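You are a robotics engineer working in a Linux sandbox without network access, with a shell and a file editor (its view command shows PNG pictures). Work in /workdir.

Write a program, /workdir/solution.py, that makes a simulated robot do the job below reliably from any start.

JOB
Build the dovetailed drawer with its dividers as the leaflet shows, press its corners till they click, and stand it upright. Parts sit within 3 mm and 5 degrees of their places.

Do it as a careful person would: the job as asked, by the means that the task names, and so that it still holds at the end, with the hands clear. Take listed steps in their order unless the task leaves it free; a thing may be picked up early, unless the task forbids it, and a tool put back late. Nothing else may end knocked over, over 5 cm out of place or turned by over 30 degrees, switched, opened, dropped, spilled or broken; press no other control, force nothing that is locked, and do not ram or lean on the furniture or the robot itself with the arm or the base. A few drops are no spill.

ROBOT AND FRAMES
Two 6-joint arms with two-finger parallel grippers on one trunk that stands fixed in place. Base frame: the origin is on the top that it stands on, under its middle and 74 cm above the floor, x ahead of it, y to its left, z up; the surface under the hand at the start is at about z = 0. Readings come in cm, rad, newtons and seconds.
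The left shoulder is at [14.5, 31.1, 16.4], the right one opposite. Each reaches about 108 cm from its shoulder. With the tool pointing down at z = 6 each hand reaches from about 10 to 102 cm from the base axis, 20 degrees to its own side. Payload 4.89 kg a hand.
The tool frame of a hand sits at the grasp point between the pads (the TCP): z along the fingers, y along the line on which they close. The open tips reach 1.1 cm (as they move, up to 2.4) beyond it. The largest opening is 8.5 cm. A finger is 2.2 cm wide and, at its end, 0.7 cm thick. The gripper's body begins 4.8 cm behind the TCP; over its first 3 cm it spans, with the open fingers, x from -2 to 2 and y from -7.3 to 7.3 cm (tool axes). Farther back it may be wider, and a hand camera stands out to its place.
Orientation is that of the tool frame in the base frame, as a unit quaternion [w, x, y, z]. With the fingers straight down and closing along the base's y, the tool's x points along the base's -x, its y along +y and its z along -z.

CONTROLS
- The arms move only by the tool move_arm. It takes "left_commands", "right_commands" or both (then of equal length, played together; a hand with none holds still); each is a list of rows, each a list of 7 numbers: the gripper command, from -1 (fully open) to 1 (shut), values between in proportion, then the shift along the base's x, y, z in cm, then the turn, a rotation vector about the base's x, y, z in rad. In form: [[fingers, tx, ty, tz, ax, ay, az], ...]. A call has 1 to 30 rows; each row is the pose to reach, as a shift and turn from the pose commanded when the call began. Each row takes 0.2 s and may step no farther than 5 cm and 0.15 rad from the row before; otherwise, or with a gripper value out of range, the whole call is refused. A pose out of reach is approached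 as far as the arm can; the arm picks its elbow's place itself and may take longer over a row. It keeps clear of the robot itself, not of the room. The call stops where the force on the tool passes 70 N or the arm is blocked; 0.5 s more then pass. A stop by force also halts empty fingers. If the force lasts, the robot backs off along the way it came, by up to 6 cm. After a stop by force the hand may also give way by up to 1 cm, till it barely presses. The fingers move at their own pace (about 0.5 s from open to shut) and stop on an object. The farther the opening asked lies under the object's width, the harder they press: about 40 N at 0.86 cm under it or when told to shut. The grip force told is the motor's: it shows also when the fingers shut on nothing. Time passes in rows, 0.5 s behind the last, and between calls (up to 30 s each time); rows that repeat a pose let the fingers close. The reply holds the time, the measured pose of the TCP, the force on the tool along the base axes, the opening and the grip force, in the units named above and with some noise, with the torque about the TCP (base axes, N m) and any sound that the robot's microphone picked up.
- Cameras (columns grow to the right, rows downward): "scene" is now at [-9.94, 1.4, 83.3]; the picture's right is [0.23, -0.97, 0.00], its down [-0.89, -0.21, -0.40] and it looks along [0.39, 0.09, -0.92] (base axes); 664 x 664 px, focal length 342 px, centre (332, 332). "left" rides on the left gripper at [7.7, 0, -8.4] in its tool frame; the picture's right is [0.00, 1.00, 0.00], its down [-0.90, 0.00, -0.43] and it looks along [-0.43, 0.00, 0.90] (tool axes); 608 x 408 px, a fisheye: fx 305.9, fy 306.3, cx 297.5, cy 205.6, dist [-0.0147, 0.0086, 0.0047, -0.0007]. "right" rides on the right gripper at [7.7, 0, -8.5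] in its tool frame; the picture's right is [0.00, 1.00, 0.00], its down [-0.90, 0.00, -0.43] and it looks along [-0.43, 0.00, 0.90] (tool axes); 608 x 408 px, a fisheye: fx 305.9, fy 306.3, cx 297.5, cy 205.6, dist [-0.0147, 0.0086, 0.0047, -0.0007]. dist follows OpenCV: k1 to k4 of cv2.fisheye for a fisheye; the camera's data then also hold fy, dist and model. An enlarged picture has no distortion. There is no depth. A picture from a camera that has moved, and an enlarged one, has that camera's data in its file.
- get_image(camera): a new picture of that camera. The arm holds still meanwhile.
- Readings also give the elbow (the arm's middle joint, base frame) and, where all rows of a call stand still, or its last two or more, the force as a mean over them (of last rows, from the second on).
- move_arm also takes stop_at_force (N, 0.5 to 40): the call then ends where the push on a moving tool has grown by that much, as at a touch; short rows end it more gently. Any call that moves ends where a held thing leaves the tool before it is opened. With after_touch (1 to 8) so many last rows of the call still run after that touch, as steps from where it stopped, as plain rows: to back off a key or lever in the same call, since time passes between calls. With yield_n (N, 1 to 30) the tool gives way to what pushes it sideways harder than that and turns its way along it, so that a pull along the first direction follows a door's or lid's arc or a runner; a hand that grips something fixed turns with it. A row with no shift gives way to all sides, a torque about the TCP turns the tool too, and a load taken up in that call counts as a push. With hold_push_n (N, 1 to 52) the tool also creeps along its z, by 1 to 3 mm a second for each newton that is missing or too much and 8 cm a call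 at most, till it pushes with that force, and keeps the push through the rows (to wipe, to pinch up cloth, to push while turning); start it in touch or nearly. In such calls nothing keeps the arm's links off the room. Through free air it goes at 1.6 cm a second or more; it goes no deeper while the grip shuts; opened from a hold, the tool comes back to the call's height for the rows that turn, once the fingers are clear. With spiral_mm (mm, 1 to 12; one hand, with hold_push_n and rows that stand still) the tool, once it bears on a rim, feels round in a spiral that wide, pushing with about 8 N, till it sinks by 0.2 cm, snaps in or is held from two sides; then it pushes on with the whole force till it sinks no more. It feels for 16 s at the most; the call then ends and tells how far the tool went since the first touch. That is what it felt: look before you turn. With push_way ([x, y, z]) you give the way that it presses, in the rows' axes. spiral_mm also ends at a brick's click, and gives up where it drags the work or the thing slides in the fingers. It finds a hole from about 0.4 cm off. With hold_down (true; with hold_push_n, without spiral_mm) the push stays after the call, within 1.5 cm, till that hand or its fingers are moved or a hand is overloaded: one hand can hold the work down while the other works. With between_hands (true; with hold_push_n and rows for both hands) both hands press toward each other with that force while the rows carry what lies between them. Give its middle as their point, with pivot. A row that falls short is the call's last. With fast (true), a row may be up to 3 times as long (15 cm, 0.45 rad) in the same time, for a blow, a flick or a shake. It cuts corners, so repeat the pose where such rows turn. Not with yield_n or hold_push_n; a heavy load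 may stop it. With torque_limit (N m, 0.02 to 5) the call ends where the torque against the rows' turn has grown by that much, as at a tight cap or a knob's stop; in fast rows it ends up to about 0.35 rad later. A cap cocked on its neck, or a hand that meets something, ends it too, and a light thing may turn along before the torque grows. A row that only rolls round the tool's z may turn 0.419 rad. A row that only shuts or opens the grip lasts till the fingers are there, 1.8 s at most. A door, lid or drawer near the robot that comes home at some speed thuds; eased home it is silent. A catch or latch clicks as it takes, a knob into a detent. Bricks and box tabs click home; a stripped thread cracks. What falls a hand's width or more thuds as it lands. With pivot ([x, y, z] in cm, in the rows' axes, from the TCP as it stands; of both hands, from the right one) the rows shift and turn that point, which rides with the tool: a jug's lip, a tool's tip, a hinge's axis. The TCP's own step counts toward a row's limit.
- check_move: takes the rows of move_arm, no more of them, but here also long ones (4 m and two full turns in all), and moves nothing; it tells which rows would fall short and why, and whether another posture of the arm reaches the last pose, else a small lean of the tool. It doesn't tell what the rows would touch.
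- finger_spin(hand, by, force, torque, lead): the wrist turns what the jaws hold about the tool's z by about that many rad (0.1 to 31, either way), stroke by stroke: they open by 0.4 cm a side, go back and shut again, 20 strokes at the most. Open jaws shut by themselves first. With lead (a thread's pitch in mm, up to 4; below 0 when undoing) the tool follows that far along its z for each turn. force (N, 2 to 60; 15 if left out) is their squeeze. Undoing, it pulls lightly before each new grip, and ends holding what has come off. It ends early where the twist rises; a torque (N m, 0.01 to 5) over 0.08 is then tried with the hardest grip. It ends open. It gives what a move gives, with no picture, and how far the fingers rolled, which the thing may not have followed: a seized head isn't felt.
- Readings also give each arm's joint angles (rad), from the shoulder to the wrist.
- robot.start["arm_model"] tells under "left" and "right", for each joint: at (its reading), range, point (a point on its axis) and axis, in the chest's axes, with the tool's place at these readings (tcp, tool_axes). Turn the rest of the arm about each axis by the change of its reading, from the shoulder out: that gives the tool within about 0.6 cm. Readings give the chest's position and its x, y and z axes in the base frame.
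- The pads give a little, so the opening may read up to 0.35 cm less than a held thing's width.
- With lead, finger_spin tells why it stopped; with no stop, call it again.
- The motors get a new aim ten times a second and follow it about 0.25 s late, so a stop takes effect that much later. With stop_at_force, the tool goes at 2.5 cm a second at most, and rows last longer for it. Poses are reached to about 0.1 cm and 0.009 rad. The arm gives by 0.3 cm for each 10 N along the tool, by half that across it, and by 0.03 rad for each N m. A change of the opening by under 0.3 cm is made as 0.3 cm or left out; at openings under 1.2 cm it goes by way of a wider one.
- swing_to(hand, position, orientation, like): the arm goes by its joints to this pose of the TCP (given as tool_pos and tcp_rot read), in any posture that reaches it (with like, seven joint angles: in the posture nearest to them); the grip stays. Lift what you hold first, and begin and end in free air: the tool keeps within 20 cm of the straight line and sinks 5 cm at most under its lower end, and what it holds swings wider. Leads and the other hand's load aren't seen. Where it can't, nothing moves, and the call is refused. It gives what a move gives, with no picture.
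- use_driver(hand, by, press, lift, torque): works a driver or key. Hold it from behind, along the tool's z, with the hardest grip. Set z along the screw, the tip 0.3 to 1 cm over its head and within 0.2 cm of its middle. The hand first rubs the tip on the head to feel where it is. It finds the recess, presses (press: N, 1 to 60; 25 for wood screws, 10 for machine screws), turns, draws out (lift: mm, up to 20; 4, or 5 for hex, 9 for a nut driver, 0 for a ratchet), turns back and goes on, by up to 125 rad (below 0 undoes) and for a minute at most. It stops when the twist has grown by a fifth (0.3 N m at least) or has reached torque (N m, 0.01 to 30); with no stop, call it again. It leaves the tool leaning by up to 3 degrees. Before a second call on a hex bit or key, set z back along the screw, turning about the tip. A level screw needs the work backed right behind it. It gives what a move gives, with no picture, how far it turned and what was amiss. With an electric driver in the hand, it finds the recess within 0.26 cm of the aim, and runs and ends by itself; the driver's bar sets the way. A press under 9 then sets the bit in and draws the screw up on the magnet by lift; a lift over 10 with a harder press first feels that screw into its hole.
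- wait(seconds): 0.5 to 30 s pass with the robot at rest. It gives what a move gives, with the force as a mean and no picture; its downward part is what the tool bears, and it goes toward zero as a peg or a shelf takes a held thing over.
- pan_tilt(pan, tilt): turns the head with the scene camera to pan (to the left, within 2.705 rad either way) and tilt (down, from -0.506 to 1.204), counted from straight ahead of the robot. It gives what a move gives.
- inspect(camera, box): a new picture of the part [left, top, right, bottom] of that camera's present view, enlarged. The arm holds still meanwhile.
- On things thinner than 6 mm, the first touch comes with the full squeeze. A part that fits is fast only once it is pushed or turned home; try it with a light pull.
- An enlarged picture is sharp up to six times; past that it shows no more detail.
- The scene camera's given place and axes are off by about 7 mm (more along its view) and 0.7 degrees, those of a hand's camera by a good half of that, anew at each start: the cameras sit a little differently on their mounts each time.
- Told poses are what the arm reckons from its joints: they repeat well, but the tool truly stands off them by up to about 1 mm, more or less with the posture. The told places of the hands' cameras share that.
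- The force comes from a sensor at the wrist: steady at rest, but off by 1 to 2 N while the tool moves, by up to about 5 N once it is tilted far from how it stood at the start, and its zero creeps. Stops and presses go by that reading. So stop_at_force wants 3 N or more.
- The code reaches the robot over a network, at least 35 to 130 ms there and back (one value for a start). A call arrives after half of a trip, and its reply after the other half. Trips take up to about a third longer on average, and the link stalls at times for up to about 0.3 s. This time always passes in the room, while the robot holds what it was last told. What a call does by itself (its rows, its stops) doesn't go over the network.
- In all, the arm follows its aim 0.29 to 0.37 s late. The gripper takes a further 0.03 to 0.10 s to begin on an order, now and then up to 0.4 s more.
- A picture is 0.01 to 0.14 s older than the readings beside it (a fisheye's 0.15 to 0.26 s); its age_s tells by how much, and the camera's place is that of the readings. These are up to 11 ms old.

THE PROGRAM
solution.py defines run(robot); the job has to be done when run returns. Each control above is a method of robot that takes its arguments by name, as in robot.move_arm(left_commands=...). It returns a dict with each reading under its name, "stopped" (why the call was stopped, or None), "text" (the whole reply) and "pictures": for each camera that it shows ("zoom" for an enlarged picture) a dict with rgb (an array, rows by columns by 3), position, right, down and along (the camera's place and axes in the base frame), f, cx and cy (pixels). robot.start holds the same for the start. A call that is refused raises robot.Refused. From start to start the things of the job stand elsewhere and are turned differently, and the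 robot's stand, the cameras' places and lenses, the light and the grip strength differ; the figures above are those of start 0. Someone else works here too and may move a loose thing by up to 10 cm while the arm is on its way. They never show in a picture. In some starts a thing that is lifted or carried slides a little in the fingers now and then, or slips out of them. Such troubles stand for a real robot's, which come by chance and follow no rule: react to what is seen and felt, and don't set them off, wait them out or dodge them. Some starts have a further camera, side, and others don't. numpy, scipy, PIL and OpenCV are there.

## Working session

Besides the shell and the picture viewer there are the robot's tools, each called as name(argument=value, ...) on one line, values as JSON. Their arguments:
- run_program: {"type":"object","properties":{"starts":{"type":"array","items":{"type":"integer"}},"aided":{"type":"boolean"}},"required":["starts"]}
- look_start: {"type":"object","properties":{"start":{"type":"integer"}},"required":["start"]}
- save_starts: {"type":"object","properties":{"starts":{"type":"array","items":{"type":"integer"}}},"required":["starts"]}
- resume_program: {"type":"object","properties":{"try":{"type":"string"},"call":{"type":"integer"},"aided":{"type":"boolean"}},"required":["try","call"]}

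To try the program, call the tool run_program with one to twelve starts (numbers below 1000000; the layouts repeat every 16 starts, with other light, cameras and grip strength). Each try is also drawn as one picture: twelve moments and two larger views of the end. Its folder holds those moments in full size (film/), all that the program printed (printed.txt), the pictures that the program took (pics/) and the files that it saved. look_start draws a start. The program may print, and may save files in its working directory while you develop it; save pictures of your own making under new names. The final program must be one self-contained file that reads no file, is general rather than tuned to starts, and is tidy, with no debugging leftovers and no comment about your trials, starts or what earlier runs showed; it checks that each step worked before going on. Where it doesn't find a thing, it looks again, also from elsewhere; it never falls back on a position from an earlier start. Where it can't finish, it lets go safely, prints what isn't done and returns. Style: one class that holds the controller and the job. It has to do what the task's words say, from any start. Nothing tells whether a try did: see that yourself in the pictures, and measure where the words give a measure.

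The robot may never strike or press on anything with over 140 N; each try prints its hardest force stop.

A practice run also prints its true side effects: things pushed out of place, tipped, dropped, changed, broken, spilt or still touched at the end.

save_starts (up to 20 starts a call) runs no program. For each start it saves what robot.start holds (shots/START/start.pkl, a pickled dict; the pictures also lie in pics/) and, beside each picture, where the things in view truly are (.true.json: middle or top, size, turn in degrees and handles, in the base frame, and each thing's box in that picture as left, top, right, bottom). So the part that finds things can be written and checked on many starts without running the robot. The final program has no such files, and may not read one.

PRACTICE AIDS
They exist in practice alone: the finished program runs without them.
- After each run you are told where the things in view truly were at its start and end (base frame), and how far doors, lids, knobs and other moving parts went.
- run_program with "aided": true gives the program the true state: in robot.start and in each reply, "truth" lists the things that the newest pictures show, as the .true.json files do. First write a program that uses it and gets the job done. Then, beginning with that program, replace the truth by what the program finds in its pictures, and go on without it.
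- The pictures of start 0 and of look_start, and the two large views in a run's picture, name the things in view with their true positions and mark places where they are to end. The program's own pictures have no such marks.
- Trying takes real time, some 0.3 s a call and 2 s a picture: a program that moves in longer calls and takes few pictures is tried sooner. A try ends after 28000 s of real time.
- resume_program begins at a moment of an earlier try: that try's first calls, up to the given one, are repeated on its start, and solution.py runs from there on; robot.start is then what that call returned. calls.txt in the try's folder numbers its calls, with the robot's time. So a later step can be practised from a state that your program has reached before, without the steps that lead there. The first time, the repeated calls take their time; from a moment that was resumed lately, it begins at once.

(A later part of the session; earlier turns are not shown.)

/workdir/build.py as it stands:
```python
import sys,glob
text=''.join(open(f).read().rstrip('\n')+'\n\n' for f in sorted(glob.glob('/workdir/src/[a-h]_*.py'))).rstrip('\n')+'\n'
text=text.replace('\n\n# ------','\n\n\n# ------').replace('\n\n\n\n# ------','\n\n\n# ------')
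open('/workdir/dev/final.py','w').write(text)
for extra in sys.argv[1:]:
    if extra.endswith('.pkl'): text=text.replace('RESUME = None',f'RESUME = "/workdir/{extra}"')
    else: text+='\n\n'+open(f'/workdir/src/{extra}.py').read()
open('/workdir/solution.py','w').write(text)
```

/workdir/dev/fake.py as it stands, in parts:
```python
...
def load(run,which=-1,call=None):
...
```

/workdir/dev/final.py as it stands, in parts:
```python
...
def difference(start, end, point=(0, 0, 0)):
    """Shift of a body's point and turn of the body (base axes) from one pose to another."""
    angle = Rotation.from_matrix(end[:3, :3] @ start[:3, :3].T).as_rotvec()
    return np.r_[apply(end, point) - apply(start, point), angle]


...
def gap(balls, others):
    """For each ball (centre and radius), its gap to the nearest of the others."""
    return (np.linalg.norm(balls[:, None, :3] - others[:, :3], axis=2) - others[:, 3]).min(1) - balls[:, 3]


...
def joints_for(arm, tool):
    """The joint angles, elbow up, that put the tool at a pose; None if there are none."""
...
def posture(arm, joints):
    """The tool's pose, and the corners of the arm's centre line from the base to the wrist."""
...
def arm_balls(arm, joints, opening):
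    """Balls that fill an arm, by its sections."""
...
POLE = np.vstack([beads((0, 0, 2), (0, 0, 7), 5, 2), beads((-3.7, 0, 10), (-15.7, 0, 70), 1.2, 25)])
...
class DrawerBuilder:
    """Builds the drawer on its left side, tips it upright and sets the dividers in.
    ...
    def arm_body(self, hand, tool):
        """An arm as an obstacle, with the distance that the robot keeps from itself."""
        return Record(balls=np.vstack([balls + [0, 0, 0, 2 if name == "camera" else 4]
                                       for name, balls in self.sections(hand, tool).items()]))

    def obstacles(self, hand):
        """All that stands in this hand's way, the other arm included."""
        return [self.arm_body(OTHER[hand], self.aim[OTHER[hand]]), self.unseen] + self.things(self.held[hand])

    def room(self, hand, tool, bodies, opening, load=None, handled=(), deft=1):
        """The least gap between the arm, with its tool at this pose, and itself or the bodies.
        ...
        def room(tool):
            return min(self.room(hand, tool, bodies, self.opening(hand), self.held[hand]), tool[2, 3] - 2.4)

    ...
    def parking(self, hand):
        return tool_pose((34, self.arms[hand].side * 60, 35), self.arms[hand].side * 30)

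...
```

run_program(starts=[92,93,94,95,96,97,98,99,100,101,102,103])

```text
start 92: the program ran to its end; ended at 996 s after 410 calls; force stops 0; side effects: none; picture: runs/052_start92/film.png
truly, at the start (base frame, cm): left drawer side middle [46.2, -16.3, 0.7], turned -142.0 degrees; drawer bottom middle [50.9, -41.3, 9.9], turned 75.0 degrees; long divider middle [22.2, -30.2, 2.9], turned 17.0 degrees; short divider middle [24.4, -37.4, 2.9], turned 17.0 degrees; long divider middle [23.3, -33.8, 2.9], turned 17.0 degrees; short divider middle [25.5, -41.1, 2.9], turned 17.0 degrees; drawer front middle [30.7, 11.5, 1.5], turned -93.0 degrees; drawer back middle [26.6, 25.0, 0.5], turned -98.0 degrees; right drawer side middle [26.3, 36.8, 0.5], turned -16.0 degrees; drawer leaflet middle [70.1, -7.5, 13.3], turned -90.0 degrees; bottom holder middle [50.6, -41.3, 1.7], turned -15.0 degrees; carpenter pencil middle [70.0, 32.0, 0.4], turned 75.0 degrees
truly, at the end (base frame, cm): left drawer side middle [33.5, -4.3, 3.0], turned -10.0 degrees; drawer bottom middle [32.2, -13.2, 1.4], turned -10.0 degrees; long divider middle [32.7, -10.4, 3.5], turned 170.0 degrees; short divider middle [29.0, -12.7, 3.5], turned -100.0 degrees; long divider middle [31.7, -16.1, 3.5], turned 170.0 degrees; short divider middle [35.4, -13.8, 3.5], turned -100.0 degrees; drawer front middle [21.5, -11.4, 3.0], turned -10.0 degrees; drawer back middle [41.8, -14.8, 3.0], turned -10.0 degrees; right drawer side middle [30.4, -22.0, 3.0], turned -10.0 degrees; bottom holder middle [50.6, -41.3, 1.7], turned -15.0 degrees; board holder middle [23.8, -35.6, 1.4], turned -73.0 degrees
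701 s: the second long divider slipped out of the fingers
The drawer is built and stands upright.

start 93: the program ran to its end; ended at 950 s after 397 calls; force stops 0; side effects: none; picture: runs/052_start93/film.png
truly, at the start (base frame, cm): left drawer side middle [27.2, -8.1, 0.7], turned -54.0 degrees; drawer bottom middle [58.8, -26.8, 9.9], turned 110.0 degrees; long divider middle [25.0, -24.7, 2.9], turned 22.0 degrees; short divider middle [27.9, -31.8, 2.9], turned 22.0 degrees; long divider middle [26.5, -28.3, 2.9], turned 22.0 degrees; short divider middle [29.4, -35.3, 2.9], turned 22.0 degrees; drawer front middle [22.5, 19.6, 1.5], turned -84.0 degrees; drawer back middle [23.7, 29.5, 0.5], turned -96.0 degrees; right drawer side middle [37.8, 43.2, 0.5], turned -153.0 degrees; drawer leaflet middle [64.3, 10.7, 13.3], turned -84.0 degrees; bottom holder middle [58.6, -26.9, 1.7], turned 20.0 degrees; carpenter pencil middle [70.0, 42.0, 0.4], turned 75.0 degrees; board holder middle [27.2, -30.0, 1.4], turned -68.0 degrees
truly, at the end (base frame, cm): left drawer side middle [32.0, 5.9, 3.0], turned 0.0 degrees; drawer bottom middle [32.2, -3.1, 1.4], turned -180.0 degrees; long divider middle [32.3, -0.2, 3.5], turned -180.0 degrees; short divider middle [29.1, -3.1, 3.5], turned -90.0 degrees; long divider middle [32.3, -6.0, 3.5], turned -180.0 degrees; short divider middle [35.5, -3.1, 3.5], turned -90.0 degrees; drawer front middle [21.4, -3.1, 3.0], turned 0.0 degrees; drawer back middle [42.0, -3.1, 3.0], turned 0.0 degrees; right drawer side middle [32.0, -12.1, 3.0], turned 0.0 degrees
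The drawer is built and stands upright.

start 94: the program ran to its end; ended at 1090 s after 445 calls; force stops 0; side effects: none; picture: runs/052_start94/film.png
truly, at the start (base frame, cm): left drawer side middle [34.8, 12.9, 0.7], turned 162.0 degrees; drawer bottom middle [48.8, -13.2, 9.9], turned 74.0 degrees; long divider middle [20.7, 2.1, 2.9], turned -1.0 degrees; short divider middle [20.5, -5.5, 2.9], turned -1.0 degrees; long divider middle [20.6, -1.7, 2.9], turned -1.0 degrees; short divider middle [20.5, -9.3, 2.9], turned -1.0 degrees; drawer front middle [24.1, 41.5, 1.5], turned -88.0 degrees; drawer back middle [30.8, 50.7, 0.5], turned -92.0 degrees; right drawer side middle [24.8, 65.9, 0.5], turned 128.0 degrees; drawer leaflet middle [68.0, 25.4, 13.3], turned -92.0 degrees; bottom holder middle [48.6, -13.2, 1.7], turned -16.0 degrees; board holder middle [20.6, -3.6, 1.4], turned -91.0 degrees
truly, at the end (base frame, cm): left drawer side middle [34.9, 15.7, 3.0], turned 159.0 degrees; drawer bottom middle [38.0, 24.1, 1.4], turned 159.0 degrees; long divider middle [36.9, 21.4, 3.5], turned 159.0 degrees; short divider middle [40.9, 23.0, 3.5], turned 69.0 degrees; long divider middle [38.9, 26.9, 3.5], turned -21.0 degrees; short divider middle [34.9, 25.3, 3.5], turned -111.0 degrees; drawer front middle [48.0, 20.3, 3.0], turned 159.0 degrees; drawer back middle [28.8, 27.7, 3.0], turned 159.0 degrees; right drawer side middle [41.3, 32.5, 3.0], turned 159.0 degrees
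630 s: the first long divider does not go in
655 s: the first long divider has slid in the fingers
736 s: the first long divider does not go in
762 s: the first long divider has slid in the fingers
The drawer is built and stands upright.

start 95: the program ran to its end; ended at 950 s after 388 calls; force stops 0; side effects: none; picture: runs/052_start95/film.png
truly, at the start (base frame, cm): left drawer side middle [34.9, -4.2, 0.7], turned -20.0 degrees; drawer bottom middle [48.2, -26.6, 9.9], turned 71.0 degrees; long divider middle [28.9, -25.0, 2.9], turned 10.0 degrees; short divider middle [30.2, -32.5, 2.9], turned 10.0 degrees; long divider middle [29.5, -28.8, 2.9], turned 10.0 degrees; short divider middle [30.8, -36.3, 2.9], turned 10.0 degrees; drawer front middle [34.4, 21.0, 1.5], turned -99.0 degrees; drawer back middle [30.0, 30.5, 0.5], turned -90.0 degrees; right drawer side middle [34.1, 45.7, 0.5], turned -65.0 degrees; bottom holder middle [48.0, -26.5, 1.7], turned -19.0 degrees; drawer leaflet middle [69.5, -7.9, 13.3], turned -89.0 degrees; carpenter pencil middle [70.0, 42.0, 0.4], turned 75.0 degrees; board holder middle [29.8, -30.7, 1.4], turned -80.0 degrees
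truly, at the end (base frame, cm): left drawer side middle [29.9, 5.9, 3.0], turned 1.0 degrees; drawer bottom middle [30.2, -3.1, 1.4], turned 1.0 degrees; long divider middle [30.2, -0.2, 3.5], turned -179.0 degrees; short divider middle [27.0, -3.2, 3.5], turned -89.0 degrees; long divider middle [30.2, -6.0, 3.5], turned 1.0 degrees; short divider middle [33.4, -3.1, 3.5], turned 91.0 degrees; drawer front middle [19.4, -3.3, 3.0], turned 1.0 degrees; drawer back middle [40.0, -3.0, 3.0], turned 1.0 degrees; right drawer side middle [30.1, -12.2, 3.0], turned 1.0 degrees
The drawer is built and stands upright.

start 96: the program ran to its end; ended at 1004 s after 408 calls; force stops 0; side effects: none; picture: runs/052_start96/film.png
truly, at the start (base frame, cm): left drawer side middle [31.9, 9.3, 0.7], turned 156.0 degrees; drawer bottom middle [45.2, -27.3, 9.9], turned 101.0 degrees; long divider middle [21.2, -14.1, 2.9], turned 13.0 degrees; short divider middle [22.8, -21.5, 2.9], turned 13.0 degrees; long divider middle [22.0, -17.8, 2.9], turned 13.0 degrees; short divider middle [23.7, -25.2, 2.9], turned 13.0 degrees; drawer front middle [30.4, 31.5, 1.5], turned -86.0 degrees; drawer back middle [29.2, 40.9, 0.5], turned -84.0 degrees; right drawer side middle [25.7, 57.0, 0.5], turned 140.0 degrees; drawer leaflet middle [62.9, 20.1, 13.3], turned -76.0 degrees; carpenter pencil middle [70.0, 52.0, 0.4], turned 75.0 degrees; bottom holder middle [45.0, -27.3, 1.7], turned 11.0 degrees
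truly, at the end (base frame, cm): left drawer side middle [35.7, 14.0, 3.0], turned 10.0 degrees; drawer bottom middle [37.5, 5.2, 1.4], turned 10.0 degrees; long divider middle [36.9, 8.0, 3.5], turned 10.0 degrees; short divider middle [34.3, 4.6, 3.5], turned 100.0 degrees; long divider middle [37.9, 2.3, 3.5], turned -170.0 degrees; short divider middle [40.6, 5.8, 3.5], turned -80.0 degrees; drawer front middle [26.8, 3.3, 3.0], turned 10.0 degrees; drawer back middle [47.1, 6.9, 3.0], turned 10.0 degrees; right drawer side middle [38.8, -3.7, 3.0], turned 10.0 degrees
264 s: the front slipped out of the fingers
The drawer is built and stands upright.

start 97: the program ran to its end; ended at 1130 s after 451 calls; force stops 0; side effects: none; picture: runs/052_start97/film.png
truly, at the start (base frame, cm): left drawer side middle [30.3, -2.9, 0.7], turned 150.0 degrees; drawer bottom middle [60.8, -25.2, 9.9], turned 69.0 degrees; long divider middle [21.0, -24.7, 2.9], turned 19.0 degrees; short divider middle [23.4, -31.9, 2.9], turned 19.0 degrees; long divider middle [22.2, -28.3, 2.9], turned 19.0 degrees; short divider middle [24.6, -35.5, 2.9], turned 19.0 degrees; drawer front middle [21.7, 22.0, 1.5], turned -93.0 degrees; drawer back middle [37.2, 33.0, 0.5], turned -90.0 degrees; right drawer side middle [29.7, 46.4, 0.5], turned 166.0 degrees; bottom holder middle [60.6, -25.1, 1.7], turned -21.0 degrees; drawer leaflet middle [66.7, 7.1, 13.3], turned -88.0 degrees; carpenter pencil middle [70.0, 42.0, 0.4], turned 75.0 degrees; board holder middle [22.8, -30.1, 1.4], turned -71.0 degrees
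truly, at the end (base frame, cm): left drawer side middle [32.3, 5.8, 3.0], turned 0.0 degrees; drawer bottom middle [32.5, -3.2, 1.4], turned -180.0 degrees; long divider middle [32.5, -0.4, 3.5], turned -180.0 degrees; short divider middle [29.4, -3.3, 3.5], turned -90.0 degrees; long divider middle [32.6, -6.2, 3.5], turned -180.0 degrees; short divider middle [35.8, -3.3, 3.5], turned -90.0 degrees; drawer front middle [21.7, -3.3, 3.0], turned 0.0 degrees; drawer back middle [42.3, -3.2, 3.0], turned 0.0 degrees; right drawer side middle [32.4, -12.3, 3.0], turned 0.0 degrees
156 s: the left side slipped out of the fingers
503 s: the bottom does not go in
The drawer is built and stands upright.

start 98: the program ran to its end; ended at 1076 s after 442 calls; force stops 0; side effects: none; picture: runs/052_start98/film.png
truly, at the start (base frame, cm): left drawer side middle [19.2, 12.4, 0.7], turned 145.0 degrees; drawer bottom middle [53.7, -24.0, 9.9], turned 65.0 degrees; long divider middle [23.3, -14.7, 2.9], turned -27.0 degrees; short divider middle [19.9, -21.5, 2.9], turned -27.0 degrees; long divider middle [21.6, -18.1, 2.9], turned -27.0 degrees; short divider middle [18.2, -24.9, 2.9], turned -27.0 degrees; drawer front middle [29.1, 30.6, 1.5], turned -84.0 degrees; drawer back middle [32.0, 43.9, 0.5], turned -86.0 degrees; right drawer side middle [28.7, 60.7, 0.5], turned 156.0 degrees; drawer leaflet middle [66.2, 19.6, 13.3], turned -87.0 degrees; bottom holder middle [53.5, -23.9, 1.7], turned -25.0 degrees
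truly, at the end (base frame, cm): left drawer side middle [30.6, 14.2, 3.0], turned 11.0 degrees; drawer bottom middle [32.6, 5.5, 1.4], turned -169.0 degrees; long divider middle [32.1, 8.3, 3.5], turned -169.0 degrees; short divider middle [29.5, 4.8, 3.5], turned -79.0 degrees; long divider middle [33.2, 2.6, 3.5], turned 11.0 degrees; short divider middle [35.8, 6.1, 3.5], turned -79.0 degrees; drawer front middle [22.0, 3.3, 3.0], turned 11.0 degrees; drawer back middle [42.2, 7.3, 3.0], turned 11.0 degrees; right drawer side middle [34.2, -3.5, 3.0], turned 11.0 degrees
667 s: the first long divider does not go in
900 s: the first short divider does not go in
The drawer is built and stands upright.

start 99: the program ran to its end; ended at 969 s after 392 calls; force stops 0; side effects: none; picture: runs/052_start99/film.png
truly, at the start (base frame, cm): left drawer side middle [32.9, -4.4, 0.7], turned -129.0 degrees; drawer bottom middle [44.2, -34.5, 9.9], turned 93.0 degrees; long divider middle [24.9, -25.2, 2.9], turned 29.0 degrees; short divider middle [28.6, -31.9, 2.9], turned 29.0 degrees; long divider middle [26.8, -28.5, 2.9], turned 29.0 degrees; short divider middle [30.5, -35.2, 2.9], turned 29.0 degrees; drawer front middle [23.8, 22.1, 1.5], turned -91.0 degrees; drawer back middle [25.3, 34.8, 0.5], turned -77.0 degrees; right drawer side middle [37.2, 46.9, 0.5], turned 172.0 degrees; drawer leaflet middle [63.3, -0.8, 13.3], turned -96.0 degrees; bottom holder middle [44.0, -34.5, 1.7], turned 3.0 degrees; board holder middle [27.7, -30.2, 1.4], turned -61.0 degrees; carpenter pencil middle [70.0, 42.0, 0.4], turned 75.0 degrees
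truly, at the end (base frame, cm): left drawer side middle [31.5, 6.1, 3.0], turned -10.0 degrees; drawer bottom middle [30.2, -2.8, 1.4], turned 170.0 degrees; long divider middle [30.8, 0.1, 3.5], turned 170.0 degrees; short divider middle [27.1, -2.2, 3.5], turned -100.0 degrees; long divider middle [29.7, -5.6, 3.5], turned 170.0 degrees; short divider middle [33.4, -3.3, 3.5], turned 80.0 degrees; drawer front middle [19.6, -1.0, 3.0], turned -10.0 degrees; drawer back middle [39.9, -4.5, 3.0], turned -10.0 degrees; right drawer side middle [28.5, -11.7, 3.0], turned -10.0 degrees; bottom holder middle [44.5, -34.5, 1.7], turned 3.0 degrees
The drawer is built and stands upright.

start 100: the program ran to its end; ended at 1003 s after 404 calls; force stops 0; side effects: none; picture: runs/052_start100/film.png
truly, at the start (base frame, cm): left drawer side middle [31.4, 17.2, 0.7], turned -4.0 degrees; drawer bottom middle [45.6, -28.1, 9.9], turned 79.0 degrees; long divider middle [21.5, -11.5, 2.9], turned -22.0 degrees; short divider middle [18.7, -18.6, 2.9], turned -22.0 degrees; long divider middle [20.1, -15.0, 2.9], turned -22.0 degrees; short divider middle [17.2, -22.1, 2.9], turned -22.0 degrees; drawer front middle [29.6, 30.7, 1.5], turned -81.0 degrees; drawer back middle [27.9, 40.2, 0.5], turned -96.0 degrees; right drawer side middle [26.0, 55.1, 0.5], turned 32.0 degrees; drawer leaflet middle [69.2, 15.1, 13.3], turned -90.0 degrees; carpenter pencil middle [70.0, 52.0, 0.4], turned 75.0 degrees
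truly, at the end (base frame, cm): left drawer side middle [31.1, 14.4, 3.0], turned 21.0 degrees; drawer bottom middle [34.4, 6.1, 1.4], turned -159.0 degrees; long divider middle [33.5, 8.9, 3.5], turned -159.0 degrees; short divider middle [31.5, 5.0, 3.5], turned 111.0 degrees; long divider middle [35.5, 3.4, 3.5], turned 21.0 degrees; short divider middle [37.5, 7.3, 3.5], turned -70.0 degrees; drawer front middle [24.3, 2.3, 3.0], turned 21.0 degrees; drawer back middle [43.6, 9.5, 3.0], turned 21.0 degrees; right drawer side middle [37.4, -2.4, 3.0], turned 21.0 degrees
563 s: the left arm did not get through (out of reach)
872 s: the second short divider slipped out of the fingers
The drawer is built and stands upright.

start 101: the program ran to its end; ended at 1197 s after 463 calls; force stops 0; side effects: none; picture: runs/052_start101/film.png
truly, at the start (base frame, cm): left drawer side middle [31.5, -8.2, 0.7], turned -158.0 degrees; drawer bottom middle [44.4, -38.5, 9.9], turned 91.0 degrees; long divider middle [28.4, -28.9, 2.9], turned -30.0 degrees; short divider middle [24.6, -35.5, 2.9], turned -30.0 degrees; long divider middle [26.5, -32.2, 2.9], turned -30.0 degrees; short divider middle [22.6, -38.8, 2.9], turned -30.0 degrees; drawer front middle [32.8, 16.7, 1.5], turned -84.0 degrees; drawer back middle [36.1, 24.7, 0.5], turned -94.0 degrees; right drawer side middle [23.1, 38.1, 0.5], turned 13.0 degrees; carpenter pencil middle [65.0, 37.0, 0.4], turned 75.0 degrees; bottom holder middle [44.2, -38.5, 1.7], turned 1.0 degrees; drawer leaflet middle [64.4, -15.1, 13.3], turned -88.0 degrees
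truly, at the end (base frame, cm): left drawer side middle [28.4, 1.0, 3.0], turned -9.0 degrees; drawer bottom middle [27.1, -7.8, 1.4], turned -9.0 degrees; long divider middle [27.6, -5.0, 3.5], turned -9.0 degrees; short divider middle [23.9, -7.3, 3.5], turned 80.0 degrees; long divider middle [26.6, -10.7, 3.5], turned -9.0 degrees; short divider middle [30.2, -8.3, 3.5], turned -100.0 degrees; drawer front middle [16.4, -6.1, 3.0], turned -9.0 degrees; drawer back middle [36.8, -9.5, 3.0], turned -9.0 degrees; right drawer side middle [25.4, -16.7, 3.0], turned -9.0 degrees; bottom holder middle [44.1, -38.5, 1.7], turned 0.0 degrees; board holder middle [25.5, -33.8, 1.4], turned -120.0 degrees
244 s: the back slipped out of the fingers
476 s: the bottom has slid in the fingers
889 s: the second long divider slipped out of the fingers
The drawer is built and stands upright.

start 102: the program ran to its end; ended at 916 s after 374 calls; force stops 0; side effects: none; picture: runs/052_start102/film.png
truly, at the start (base frame, cm): left drawer side middle [31.8, 4.8, 0.7], turned 180.0 degrees; drawer bottom middle [44.7, -31.6, 9.9], turned 108.0 degrees; long divider middle [19.2, -20.6, 2.9], turned 13.0 degrees; short divider middle [20.9, -28.0, 2.9], turned 13.0 degrees; long divider middle [20.1, -24.3, 2.9], turned 13.0 degrees; short divider middle [21.8, -31.7, 2.9], turned 13.0 degrees; drawer front middle [35.3, 21.4, 1.5], turned -78.0 degrees; drawer back middle [26.9, 34.5, 0.5], turned -109.0 degrees; right drawer side middle [45.6, 49.7, 0.5], turned -29.0 degrees; drawer leaflet middle [67.2, -9.0, 13.3], turned -89.0 degrees; carpenter pencil middle [70.0, 42.0, 0.4], turned 75.0 degrees; bottom holder middle [44.5, -31.6,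 1.7], turned 18.0 degrees
truly, at the end (base frame, cm): left drawer side middle [33.5, 4.5, 3.0], turned 30.0 degrees; drawer bottom middle [38.3, -3.1, 1.4], turned -149.0 degrees; long divider middle [36.9, -0.6, 3.5], turned 30.0 degrees; short divider middle [35.6, -4.7, 3.5], turned -60.0 degrees; long divider middle [39.8, -5.6, 3.5], turned 31.0 degrees; short divider middle [41.1, -1.5, 3.5], turned -60.0 degrees; drawer front middle [29.0, -8.6, 3.0], turned 30.0 degrees; drawer back middle [46.7, 1.8, 3.0], turned 30.0 degrees; right drawer side middle [42.7, -11.0, 3.0], turned 30.0 degrees
The drawer is built and stands upright.

start 103: the program ran to its end; ended at 949 s after 380 calls; force stops 0; side effects: none; picture: runs/052_start103/film.png
truly, at the start (base frame, cm): left drawer side middle [31.7, 3.2, 0.7], turned -4.0 degrees; drawer bottom middle [36.7, -37.7, 9.9], turned 61.0 degrees; long divider middle [18.6, -18.4, 2.9], turned 4.0 degrees; short divider middle [19.2, -26.0, 2.9], turned 4.0 degrees; long divider middle [18.9, -22.2, 2.9], turned 4.0 degrees; short divider middle [19.5, -29.8, 2.9], turned 4.0 degrees; drawer front middle [26.0, 19.3, 1.5], turned -85.0 degrees; drawer back middle [35.2, 33.8, 0.5], turned -77.0 degrees; right drawer side middle [36.3, 51.5, 0.5], turned -165.0 degrees; drawer leaflet middle [66.1, -8.3, 13.3], turned -96.0 degrees; carpenter pencil middle [70.0, 42.0, 0.4], turned 75.0 degrees
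truly, at the end (base frame, cm): left drawer side middle [29.5, 6.1, 3.0], turned -9.0 degrees; drawer bottom middle [28.3, -2.7, 1.4], turned -9.0 degrees; long divider middle [28.8, 0.1, 3.5], turned -9.0 degrees; short divider middle [25.2, -2.3, 3.5], turned -99.0 degrees; long divider middle [27.9, -5.6, 3.5], turned 171.0 degrees; short divider middle [31.5, -3.2, 3.5], turned -99.0 degrees; drawer front middle [17.6, -1.1, 3.0], turned -9.0 degrees; drawer back middle [38.0, -4.3, 3.0], turned -9.0 degrees; right drawer side middle [26.7, -11.6, 3.0], turned -9.0 degrees; bottom holder middle [36.6, -37.7, 1.7], turned -30.0 degrees
The drawer is built and stands upright.
```

```bash
cd /workdir; ls runs/052_start94 | grep -v "^d0\|^state"; grep -n "STEP fit_in first long" -A34 runs/052_start94/log.txt | cut -c1-190 | grep -v "spot\|vantage"
```

```text
calls.txt
film
film.png
log.txt
pics
printed.txt
solution.py
87:[229 t547 c75] STEP fit_in first long divider rss 279
90-[236 t563 c76] clasp left first long divider hold w0.6 o0 lean 0 at [20.61  2.15  5.46] along [ 0.    0.01 -1.  ] opening 0.61 force [-0.17 -0.84  0.09]
91-[237 t566 c76] fetched first long divider by left width 0.61 along [ 0.    0.01 -1.  ] place [37.31 21.84  6.13] along [-0.01 -0.   -1.  ]
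93-[242 t578 c81] gauge first long divider share 0.65 seen 331 slid 0.12 cm 0.6 deg
94-[242 t578 c81] look first long divider close False share 0.65/0.73 misfit [ 0.05  0.21  9.69 -0.04 -0.03  9.62]
95-[248 t587 c83] look first long divider close True share 0.68/0.80 misfit [0.   0.03 4.57 0.03 0.11 4.51]
96-[254 t602 c83]    reply None | row 4 (left hand): the force on the tool changed by as much as was asked; the comman
97-[256 t606 c83]    reply None | row 6 (left hand): the force on the tool changed by as much as was asked; the comman
98-[258 t611 c83]    reply None | row 9 (left hand): the force on the tool changed by as much as was asked; the comman
99-[260 t617 c83]    reply None | row 3 (left hand): the force on the tool changed by as much as was asked; the comman
100-[262 t621 c83]    reply None | row 3 (left hand): the force on the tool changed by as much as was asked; the comman
101-[264 t625 c83]    reply None | row 3 (left hand): the force on the tool changed by as much as was asked; the comman
102-[265 t630 c83] TROUBLE the first long divider does not go in < sink < fit_in < attempt < persist < build < run
103-[265 t630 c83] sunk [0.05 0.1  2.98 0.03 0.06 2.94] force [1.1 1.1 2.2]
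104-[269 t644 c83] fetched first long divider by left width 0.61 along [-0.   -0.01 -1.  ] place [37.24 21.76  6.09] along [-0.   -0.01 -1.  ]
106-[274 t655 c87] gauge first long divider share 0.68 seen 324 slid 0.17 cm 8.2 deg
107-[274 t655 c87] look first long divider close False share 0.68/0.74 misfit [ 0.73 -0.34  8.06  0.76  0.33 10.85]
108-[274 t655 c87] TROUBLE the first long divider has slid in the fingers < fit_in < attempt < persist < build < run < <module> < _run_code
109-[278 t670 c87] fetched first long divider by left width 0.61 along [-0.   -0.01 -1.  ] place [36.72 21.79  6.22] along [ 0.14 -0.03 -0.99]
111-[284 t687 c92] gauge first long divider share 0.52 seen 320 slid 0.49 cm 0.4 deg
112-[284 t687 c92] look first long divider close False share 0.52/0.68 misfit [0.12 0.05 9.22 0.2  0.25 9.14]
113-[290 t696 c94] look first long divider close True share 0.66/0.74 misfit [-0.01  0.13  4.48 -0.03  0.09  4.5 ]
114-[296 t711 c94]    reply None | row 11 (left hand): the force on the tool changed by as much as was asked; the comma
115-[298 t716 c94]    reply None | row 14 (left hand): the force on the tool changed by as much as was asked; the comma
116-[300 t723 c94]    reply None | row 3 (left hand): the force on the tool changed by as much as was asked; the comman
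117-[302 t728 c94]    reply None | row 3 (left hand): the force on the tool changed by as much as was asked; the comman
118-[304 t732 c94]    reply None | row 3 (left hand): the force on the tool changed by as much as was asked; the comman
119-[305 t736 c94] TROUBLE the first long divider does not go in < sink < fit_in < attempt < persist < build < run
120-[305 t736 c94] sunk [-0.02  0.03  1.83 -0.01  0.06  1.83] force [-1.   0.   1.5]
121-[309 t751 c95] fetched first long divider by left width 0.61 along [ 0.12 -0.05 -0.99] place [36.61 21.66  6.75] along [ 0.13 -0.06 -0.99]
```

View /workdir/runs/052_start94/film.png

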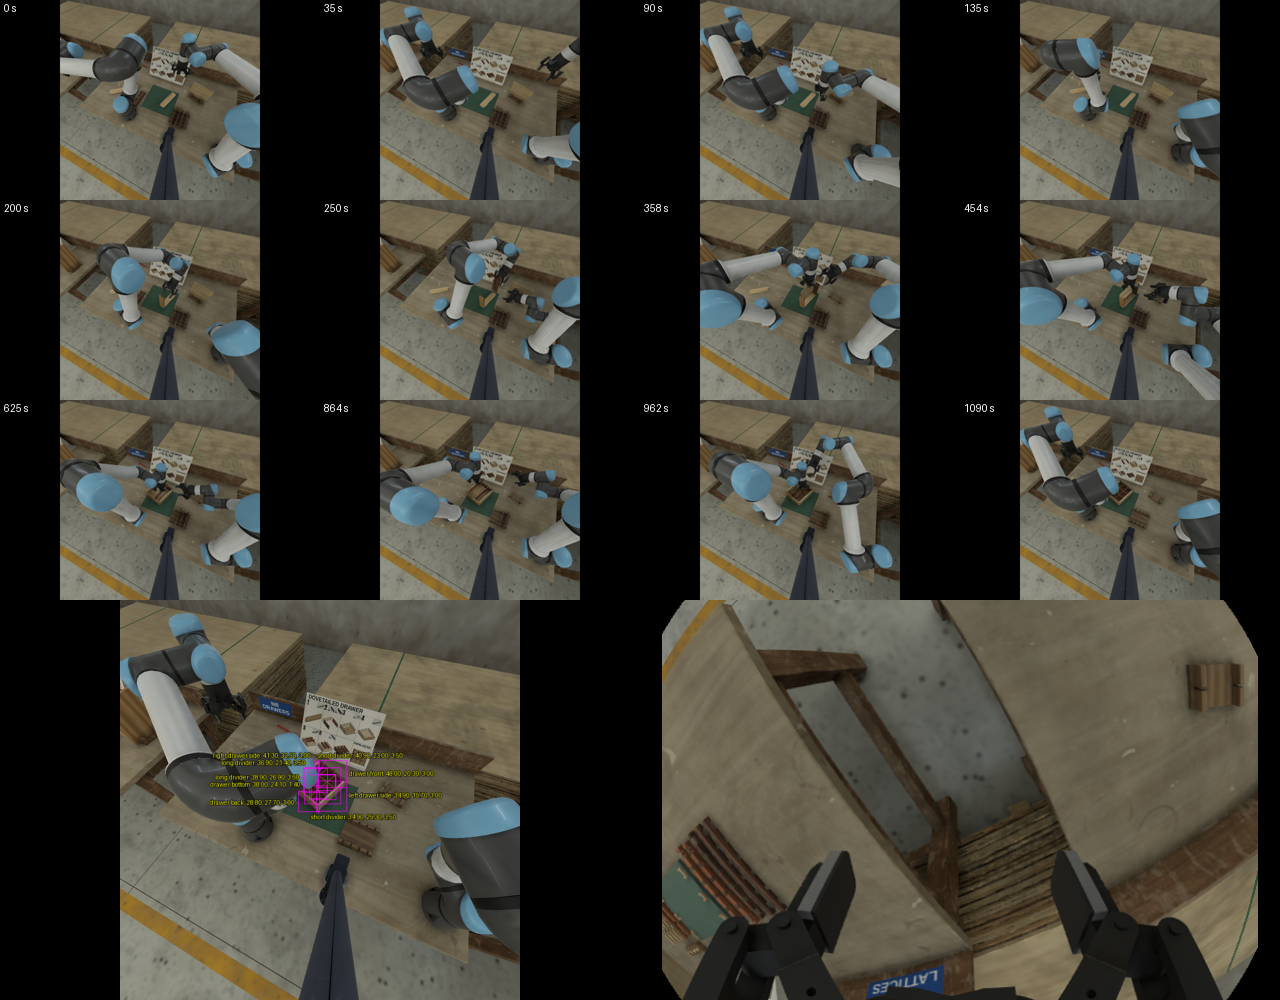

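```bash
cd /workdir; f(){ grep -n "$2" -A$3 runs/052_start$1/log.txt | cut -c1-150 | grep -v "spot\|vantage\|gauge\|fetched\|clasp" | sed 's/reply None . //; s/(left hand).*//; s/(right hand).*//; s/< sink.*//; s/< fit_in.*//'; echo; }; f 94 "^\[309 " 22; f 98 "STEP fit_in first long" 34;  f 98 "STEP fit_in first short" 34; f 97 "STEP fit_in bottom" 30; grep -B6 "out of reach" runs/052_start100/log.txt | cut -c1-200
```

```text
124-[314 t762 c98] look first long divider close False share 0.59/0.67 misfit [-0.87  0.34  7.7  -0.38  0.2  12.08]
125-[314 t762 c98] TROUBLE the first long divider has slid in the fingers 
129-[323 t788 c102] look first long divider close False share 0.67/0.74 misfit [ 0.02 -0.03  9.57  0.05  0.04  9.61]
130-[330 t798 c104] look first long divider close True share 0.73/0.79 misfit [0.03 0.05 4.63 0.02 0.02 4.51]
131-[333 t805 c104]    row 7 
132-[335 t810 c104]    row 23 
133-[335 t816 c104] sunk [ 0.06 -0.02 -0.03  0.06 -0.02 -0.03] force [ 0.3 -1.9 -0.7]
134-[337 t818 c104] pressed (8, 3) force [ 1.73 -2.4   9.26] clicks 3 z 6.37 [ 0.07 -0.04 -0.03  0.08 -0.01 -0.09]
136-[340 t820 c107] look first long divider close False share 0.60/0.77 misfit [ 0.09  0.   -0.03  0.12  0.09 -0.12]
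137-[343 t828 c107] STEP fit_in second long divider rss 279

91:[243 t583 c71] STEP fit_in first long divider rss 271
98-[257 t622 c77] look first long divider close False share 0.58/0.67 misfit [ 0.04  0.18  9.77  0.08 -0.05  9.54]
99-[263 t630 c80] look first long divider close True share 0.72/0.76 misfit [-0.03 -0.05  4.49 -0.04 -0.01  4.6 ]
100-[265 t636 c80]    row 7 
101-[267 t641 c80]    row 9 
102-[269 t646 c80]    row 12 
103-[271 t653 c80]    row 4 
104-[273 t658 c80]    row 3 
105-[275 t662 c80]    row 4 
106-[276 t667 c80] TROUBLE the first long divider does not go in 
107-[276 t667 c80] sunk [-0.02  0.05  1.64 -0.04  0.13  1.7 ] force [-1.1  2.2 -0.5]
111-[284 t694 c85] look first long divider close False share 0.64/0.73 misfit [-0.23 -0.09  9.17 -0.23  0.02 10.28]
112-[293 t710 c88] look first long divider close True share 0.79/0.81 misfit [-0.03  0.04  4.61 -0.02 -0.02  4.55]
113-[294 t710 c88]    row 7 
114-[296 t718 c88]    row 23 
115-[296 t723 c88] sunk [ 0.01  0.07 -0.05  0.02  0.01 -0.09] force [-0.4 -0.2  0.5]
116-[298 t726 c88] pressed (8, 3) force [-2.01 -2.02 10.08] clicks 3 z 6.00 [-0.03  0.06 -0.06 -0.02 -0.   -0.1 ]
118-[301 t728 c90] look first long divider close False share 0.54/0.76 misfit [ 0.    0.02 -0.06 -0.    0.04 -0.05]
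119-[304 t736 c90] STEP fit_in second long divider rss 271

133:[340 t819 c101] STEP fit_in first short divider rss 272
140-[352 t848 c106] look first short divider close False share 0.63/0.55 misfit [-0.02 -0.    9.68  0.03  0.01  9.63]
141-[361 t864 c110] look first short divider close True share 0.83/0.73 misfit [-0.26 -0.01  4.57 -0.23  0.    4.6 ]
142-[367 t879 c110]    row 19 
143-[369 t887 c110]    row 3 
144-[371 t891 c110]    row 3 
145-[373 t896 c110]    row 3 
146-[374 t900 c110] TROUBLE the first short divider does not go in 
147-[374 t900 c110] sunk [0.07 0.06 1.8  0.06 0.06 1.72] force [-0.1  0.5  2.1]
151-[381 t921 c115] look first short divider close False share 0.61/0.57 misfit [ 0.17 -0.05  9.72  0.19 -0.05  9.72]
152-[387 t930 c117] look first short divider close True share 0.83/0.72 misfit [-0.16 -0.    4.44 -0.14  0.    4.47]
153-[390 t937 c118]    row 19 
154-[392 t945 c118]    row 4 
155-[394 t950 c118]    row 3 
156-[396 t954 c118]    row 13 
157-[396 t958 c118] sunk [ 0.    0.01 -0.12 -0.04  0.   -0.15] force [-1.3 -0.3  0.6]
158-[398 t961 c118] pressed (8, 3) force [-3.2  -1.49 10.71] clicks 3 z 6.28 [ 0.01  0.02 -0.12 -0.03  0.01 -0.15]
160-[401 t962 c121] look first short divider close False share 0.47/0.60 misfit [ 0.09  0.03 -0.02  0.08  0.03 -0.08]
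161-[404 t972 c121] STEP fit_in second short divider rss 312

66:[148 t393 c66] STEP fit_in bottom rss 288
73-[165 t438 c72] look bottom close False share 0.73/0.63 misfit [ 0.59 -0.12 23.15  0.59 -0.13 22.93]
74-[174 t453 c75] look bottom close True share 0.87/0.68 misfit [-0.15 -0.11 17.66 -0.15 -0.14 17.83]
75-[182 t481 c75]    row 20 
76-[184 t489 c75]    row 3 
77-[186 t494 c75]    row 4 
78-[188 t498 c75]    row 4 
79-[189 t503 c75] TROUBLE the bottom does not go in 
80-[189 t503 c75] sunk [ 0.02 -0.03  0.52  0.02 -0.02  0.54] force [ 0.6 -0.4  2.7]
84-[196 t528 c81] look bottom close False share 0.77/0.62 misfit [ 0.09  0.13 22.63  0.09  0.01 22.55]
85-[202 t536 c84] look bottom close True share 0.85/0.80 misfit [-0.12 -0.05 17.15 -0.12 -0.03 17.21]
86-[207 t542 c86] look bottom close True share 0.86/0.78 misfit [-0.02 -0.05 17.81 -0.02 -0.04 17.88]
87-[215 t569 c86]    row 22 
88-[215 t574 c86] sunk [ 0.06 -0.02 -0.01  0.06 -0.01 -0.12] force [1.1 0.5 1.2]
89-[217 t577 c86] pressed (8, 2) force [-0.32 -1.31 10.62] clicks 2 z 18.91 [ 0.06 -0.01 -0.02  0.06  0.   -0.13]
91-[220 t579 c88] look bottom close False share 0.93/0.80 misfit [ 0.21 -0.01  0.31  0.21  0.02  0.19]
92-[223 t587 c88] STEP fit_in right side rss 288

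[216 t530 c74]    reply snap | 
[216 t532 c74] pressed (25, 3, 0.4) force [-3.69  2.18 30.18] clicks 3 z 21.60 
[220 t539 c75] spot left drawer [30.01 17.01  9.77] x20.2 y110.2 up[ 0. -0.  1.] share 0.84 seen 297
[224 t546 c75]    reply None | row 7 (left hand): the force on the tool changed by as much as was asked; the comman
[227 t553 c75] pressed (25, 3, 0.4) force [-4.31  0.37 26.9 ] clicks 3 z 21.61 
[228 t556 c75] STEP stand_upright rss 276
[230 t563 c75] TROUBLE the left arm did not get through (out of reach) < play < travel < stand_upright < attempt < persist < build < run
```

```bash
cd /workdir; grep -c "" runs/04[3-7]*/printed.txt runs/052*/printed.txt | wc -l; cat runs/04[4-7]*/printed.txt runs/05[12]*/printed.txt | sed 's/^[0-9]* s: //' | sed -E 's/(first|second) //; s/(left|right) (arm|wrist)/X \2/' | cut -c1-90 | sort | uniq -c | sort -rn | head -40; grep "out of reach" runs/04[4-7]*/log.txt runs/05*/log.txt | cut -c1-170; cat src/x_probe.py | head -40
```

```text
38
     40 enough looks
     23 The drawer is built and stands upright.
     16 there is no room to take the bottom
     12 the right side is not where it should be in the fingers
     12 the bottom slipped out of the fingers
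     10 the fingers did not get round the bottom
      8 Not done: fit the right side; press the corners; stand the drawer upright; fit the long di
      5 Not done: fit the bottom; fit the right side; press the corners; stand the drawer upright;
      4 the long divider slipped out of the fingers
      3 the long divider does not go in
      3 the front slipped out of the fingers
      3 the X arm did not get through (out of reach)
      3 LEANT the right forearm leant on something, up to 14 N
      2 the short divider slipped out of the fingers
      2 the long divider has slid in the fingers
      2 the left side slipped out of the fingers
      2 the left side is not where it was
      2 the drawer is not where it was
      2 the bottom has slid in the fingers
      2 the back slipped out of the fingers
      2 the back is not where it was
      2 LEANT the right upper arm leant on something, up to 7 N
      2 LEANT the right forearm leant on something, up to 25 N
      1 w3 88 ['4.4:0.03', '4.1:0.02', '3.8:0.06', '3.5:0.11', '3.2:0.41'] [-0.7   1.49  2.99]
      1 the short divider does not go in
      1 the right side slipped out of the fingers
      1 the right forearm leant on something, up to 82 N
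      1 the front is not where it was
      1 the front has slid in the fingers
      1 the front has been moved
      1 the bottom does not sit in its place
      1 the bottom does not go in
      1 the back does not go in
      1 the X arm did not get through (stopped in row 28 (left hand): the arm was blocked (forearm
      1 the X arm did not get through (stopped in row 24 (left hand): the arm was blocked (forearm
      1 the X arm did not get through (stopped in row 22 (left hand): the arm was blocked (forearm
      1 the X arm did not get through (stopped in row 1 (left hand): the force on the tool passed 
      1 stops so far: 1
      1 stopped in row 4 (right hand): the arm was blocked (forearm on something outside); the com
      1 right_tool_pos: [17.84, 10.8, 4.37]
runs/045_start72/log.txt:[16 t70 c0] TROUBLE the left arm did not get through (out of reach) < play < run < <module> < _run_code < _run_module_as_main
runs/045_start72/log.txt:[17 t72 c0] TROUBLE the left arm did not get through (out of reach) < play < run < <module> < _run_code < _run_module_as_main
runs/045_start72/log.txt:[18 t72 c0] TROUBLE the left arm did not get through (out of reach) < play < run < <module> < _run_code < _run_module_as_main
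runs/045_start72/log.txt:[22 t91 c1] TROUBLE the right arm did not get through (out of reach) < play < run < <module> < _run_code < _run_module_as_main
runs/045_start72/log.txt:[35 t112 c1] TROUBLE the right arm did not get through (out of reach) < play < move < run < <module> < _run_code < _run_module_as_main
runs/050_start81/log.txt:[181 t502 c21] TROUBLE the left arm did not get through (out of reach) < play < play < move < back_off < recover < attempt < persist
runs/050_start81/log.txt:[199 t578 c29] TROUBLE the left arm did not get through (out of reach) < play < play < move < back_off < recover < attempt < persist
runs/050_start81/log.txt:[205 t602 c30] TROUBLE the right arm did not get through (out of reach) < play < play < vantage < overview < retrieve < retrieve < find
runs/050_start81/log.txt:[234 t707 c45] TROUBLE the left arm did not get through (out of reach) < play < play < move < back_off < recover < attempt < persist
runs/051_start68/log.txt:[180 t457 c59] TROUBLE the left arm did not get through (out of reach) < play < play < move < back_off < scoop < pick_up < fetch
runs/051_start76/log.txt:[185 t485 c62] TROUBLE the left arm did not get through (out of reach) < play < play < move < back_off < scoop < pick_up < fetch
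runs/052_start100/log.txt:[230 t563 c75] TROUBLE the left arm did not get through (out of reach) < play < travel < stand_upright < attempt < persist < build < run
def run(robot):
    b = DrawerBuilder.__new__(DrawerBuilder)
    state, done = _pickle.load(open(RESUME, 'rb'))
    vars(b).update(state); b.robot = _Counter(robot); b.now = robot.start; _S.b = b
    b.mood, b.setbacks = np.zeros((2, 3, 4)), []
    b.park('left'); b.park('right')
    top = apply(b.drawer.pose, (INSIDE + 0.5, HEIGHT / 2, WIDTH)); print(top)
    hand = 'right'; arm = b.arms[hand]
    def measured(hand): return np.array(b.now[hand + '_joint angles'])[[0, 1, 3, 4, 5, 6]]
    def mark(j, what):
        tool, c = posture(arm, j)
        return {'c5': c[5], 'c6': c[6], 'mid2': (c[5] + c[6]) / 2, 'w3': c[6] + 6 * tool[:3, 2], 'fore': c[4] + unit(c[3] - c[4]) * 10}[what]
    def place(what, p, h):
        tool = tool_pose((40, 0, 20), 55, p)
        for _ in range(30):
            j = joints_for(arm, tool); tool = pose(top + h * Z - mark(j, what)) @ tool
            j = joints_for(arm, tool); tool = tool_pose(tool[:3, 3], np.degrees(j[0]), p)
        return tool
    for what, p in (('c5', 40), ('w3', 88), ('mid2', 0.1), ('c6', -30)):
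        try:
            j = joints_for(arm, place(what, p, 9))
            if what == 'mid2':
                pass
            def goal(h):
                t = place(what, p, h)
                if what in ('mid2', 'c6'):
                    j = joints_for(arm, t); j[4] += 0.7; t = posture(arm, j)[0]
                return t
            b.play(hand, swing(arm, measured(hand), joints_for(arm, goal(26))))
            b.move(hand, goal(8.5), 2)
            out = []
            for h in np.arange(8, 3, -0.3):
                try: b.move(hand, goal(h), 0.3)
                except Trouble as t: print('  ', t)
                z = mark(measured(hand), what)[2] - top[2]
                out.append(f"{h:.1f}:{z - h:.2f}")
                if z - h > 0.3 or b.now['stopped'] or 'leant' in b.now['text'] or abs(b.force(hand)).max() > 10: break
            print(what, p, out[-5:], b.force(hand))
            b.move(hand, goal(26), 2)
        except Trouble as t: print(what, p, t)
```

```bash
cd /workdir; cat > src/x_short.py <<'EOF'
_play = DrawerBuilder.play
def play(self, hand, path, guard=None):
    if len(path) > 10:
        rows = [[self.jaw[hand]] + difference(self.aim[hand], tool).tolist() for tool in path[:28]]
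        print('CHECK', str(self.robot._r.check_move(**{hand + '_commands': rows}))[:900])
        for tool in path[:28:2]: print(tool[:3, 3], joints_for(self.arms[hand], tool), round(self.room(hand, tool, self.obstacles(hand), 3.5), 2))
    try:
        return _play(self, hand, path, guard)
    except Trouble:
        print(self.now['text'][:900]); print(difference(path[:28][-1], self.tool(hand)))
        raise KeyboardInterrupt
DrawerBuilder.play = play
_run = run
def run(robot):
    try: _run(robot)
    except KeyboardInterrupt: pass
_spot = DrawerBuilder.spot
def spot(self, *a, **k): raise KeyboardInterrupt
DrawerBuilder.spot = spot
EOF
python3 build.py x_debug x_short runs/052_start100/state_0228.pkl
```

```text
(no output)
```

resume_program(try="052_start100", call=228)

```text
start 100: the program ran to its end; ended at 564 s after 3 calls; force stops 0; side effects: none; picture: runs/053_start100/film.png
truly, at the start (base frame, cm): left drawer side middle [31.4, 17.2, 0.7], turned -4.0 degrees; drawer bottom middle [45.6, -28.1, 9.9], turned 79.0 degrees; long divider middle [21.5, -11.5, 2.9], turned -22.0 degrees; short divider middle [18.7, -18.6, 2.9], turned -22.0 degrees; long divider middle [20.1, -15.0, 2.9], turned -22.0 degrees; short divider middle [17.2, -22.1, 2.9], turned -22.0 degrees; drawer front middle [29.6, 30.7, 1.5], turned -81.0 degrees; drawer back middle [27.9, 40.2, 0.5], turned -96.0 degrees; right drawer side middle [26.0, 55.1, 0.5], turned 32.0 degrees; drawer leaflet middle [69.2, 15.1, 13.3], turned -90.0 degrees; carpenter pencil middle [70.0, 52.0, 0.4], turned 75.0 degrees
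truly, at the end (base frame, cm): left drawer side middle [30.0, 17.0, 0.7], turned 20.0 degrees; drawer bottom middle [30.8, 15.6, 9.7], turned -160.0 degrees; long divider middle [21.5, -11.5, 2.9], turned -22.0 degrees; short divider middle [18.7, -18.6, 2.9], turned -22.0 degrees; long divider middle [20.1, -15.0, 2.9], turned -22.0 degrees; short divider middle [17.2, -22.1, 2.9], turned -22.0 degrees; drawer front middle [20.1, 13.4, 9.7], turned 20.0 degrees; drawer back middle [39.4, 20.5, 9.7], turned 20.0 degrees; right drawer side middle [30.0, 17.0, 18.7], turned 20.0 degrees; drawer leaflet middle [69.2, 15.1, 13.3], turned -90.0 degrees
CHECK {'stopped': None, 'text': "left hand would fall short: row 21 (row 21: the arm would meet the robot's body; short by 0.5 cm and 0.052 rad; another posture of the arm reaches the last pose)", 'left hand would fall short': "row 21 (row 21: the arm would meet the robot's body; short by 0.5 cm and 0.052 rad; another posture of the arm reaches the last pose)", 'pictures': {}}
[22.75 15.22 26.55] [ 0.54 -0.51  2.15  1.63  1.53  0.81] 5.01
[23.2  16.88 26.5 ] [ 0.41 -0.55  2.16  1.57  1.46  0.52] 4.83
[23.56 18.24 26.56] [ 0.29 -0.59  2.18  1.51  1.39  0.23] 4.7
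[23.94 19.32 26.7 ] [ 0.16 -0.63  2.19  1.45  1.31 -0.06] 4.68
[24.44 20.16 26.92] [ 0.03 -0.68  2.21  1.39  1.24 -0.35] 4.8
[25.1  20.83 27.23] [-0.1  -0.72  2.22  1.32  1.17 -0.64] 4.99
[26.01 21.41 27.62] [-0.22 -0.76  2.24  1.26  1.09 -0.94] 5.31
[27.17 22.   28.08] [-0.35 -0.8   2.26  1.2   1.02 -1.23] 5.81
[28.59 22.69 28.59] [-0.48 -0.85  2.27  1.14  0.95 -1.52] 6.51
[30.25 23.59 29.16] [-0.61 -0.89  2.29  1.08  0.87 -1.81] 7.41
[32.1  24.78 29.77] [-0.74 -0.93  2.3   1.02  0.8  -2.1 ] 7.91
[34.6  26.92 24.91] [-0.71 -0.82  2.41  1.26  0.81 -2.06] 3.47
[36.14 28.03 19.72] [-0.68 -0.71  2.51  1.49  0.82 -2.03] 3.19
[36.52 28.22 17.12] [-0.67 -0.65  2.56  1.61  0.83 -2.01] 3.25
clock: 563.4
left_tool_pos: [31.72, 24.46, 29.61]
left_tcp_rot: [0.327, 0.516, 0.76, -0.222]
left_force: [-0.1, -0.7, -0.2]
left_ft_torque: [-0.03, -0.02, -0.06]
left_gripper_width: 3.47
left_grasp_force: 0.0
left_joint angles: [-0.707, -0.93, 0.0, 2.304, 1.045, 0.813, -2.032]
left_elbow: [-19.41, 19.3, 41.8]
left hand out of reach, approached as far as the arm can: row 21 (row 21: the arm would meet the robot's body; short by 0.5 cm and 0.052 rad)
right_tool_pos: [33.97, -59.96, 35.03]
right_tcp_rot: [-0.002, 0.259, 0.966, 0.001]
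right_force: [0.7, 0.4, 0.4]
right_ft_torque: [-0.08, 0.11, 0.02]
right_gripper_width: 8.53
right_grasp_force: 0.1
right_joint angles: [-0.986, -0.447, 0.0, 1.902, 1.45, 1.571, -0.461]
right_elbow: [-3.58, -26.28, 54.68]
left joints allow a turn about the tool's z of: [0.873, -5.061]
chest position: [0.03, -0.01, 16.39]
chest axes: [[1.0, 0.0, 0.0], [0.0, 1.0, 
[-4.8  -3.76 12.49 -0.02 -0.01  0.03]
```

```bash
cd /workdir/dev; cat > t26.py <<'EOF'
from fake import *
b=load('052_start100',228)
arm=b.arms['left']
for j in ([-0.707,-0.93,2.304,1.045,0.813,-2.032],[-0.74,-0.93,2.3,1.02,0.8,-2.1],[-0.61,-0.89,2.29,1.08,0.87,-1.81]):
    m=arm_balls(arm,np.array(j),3.5)
    print(gap(m.forearm,POLE).min(),gap(m.upper,POLE).min(),posture(arm,np.array(j))[1][2:4], POLE[gap(POLE,m.forearm).argmin()])
    print('other arm',gap(np.vstack([m.forearm,m.upper]),b.arm_body('right',b.parking('right')).balls).min())
EOF
python3 t26.py
```

```text
Traceback (most recent call last):
  File "/workdir/dev/t26.py", line 2, in <module>
    b=load('052_start100',228)
  File "/workdir/dev/fake.py", line 9, in load
    f=fs[which] if call is None else f'/workdir/runs/{run}/state_{call:04d}.pkl'
      ~~^^^^^^^
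IndexError: list index out of range
```

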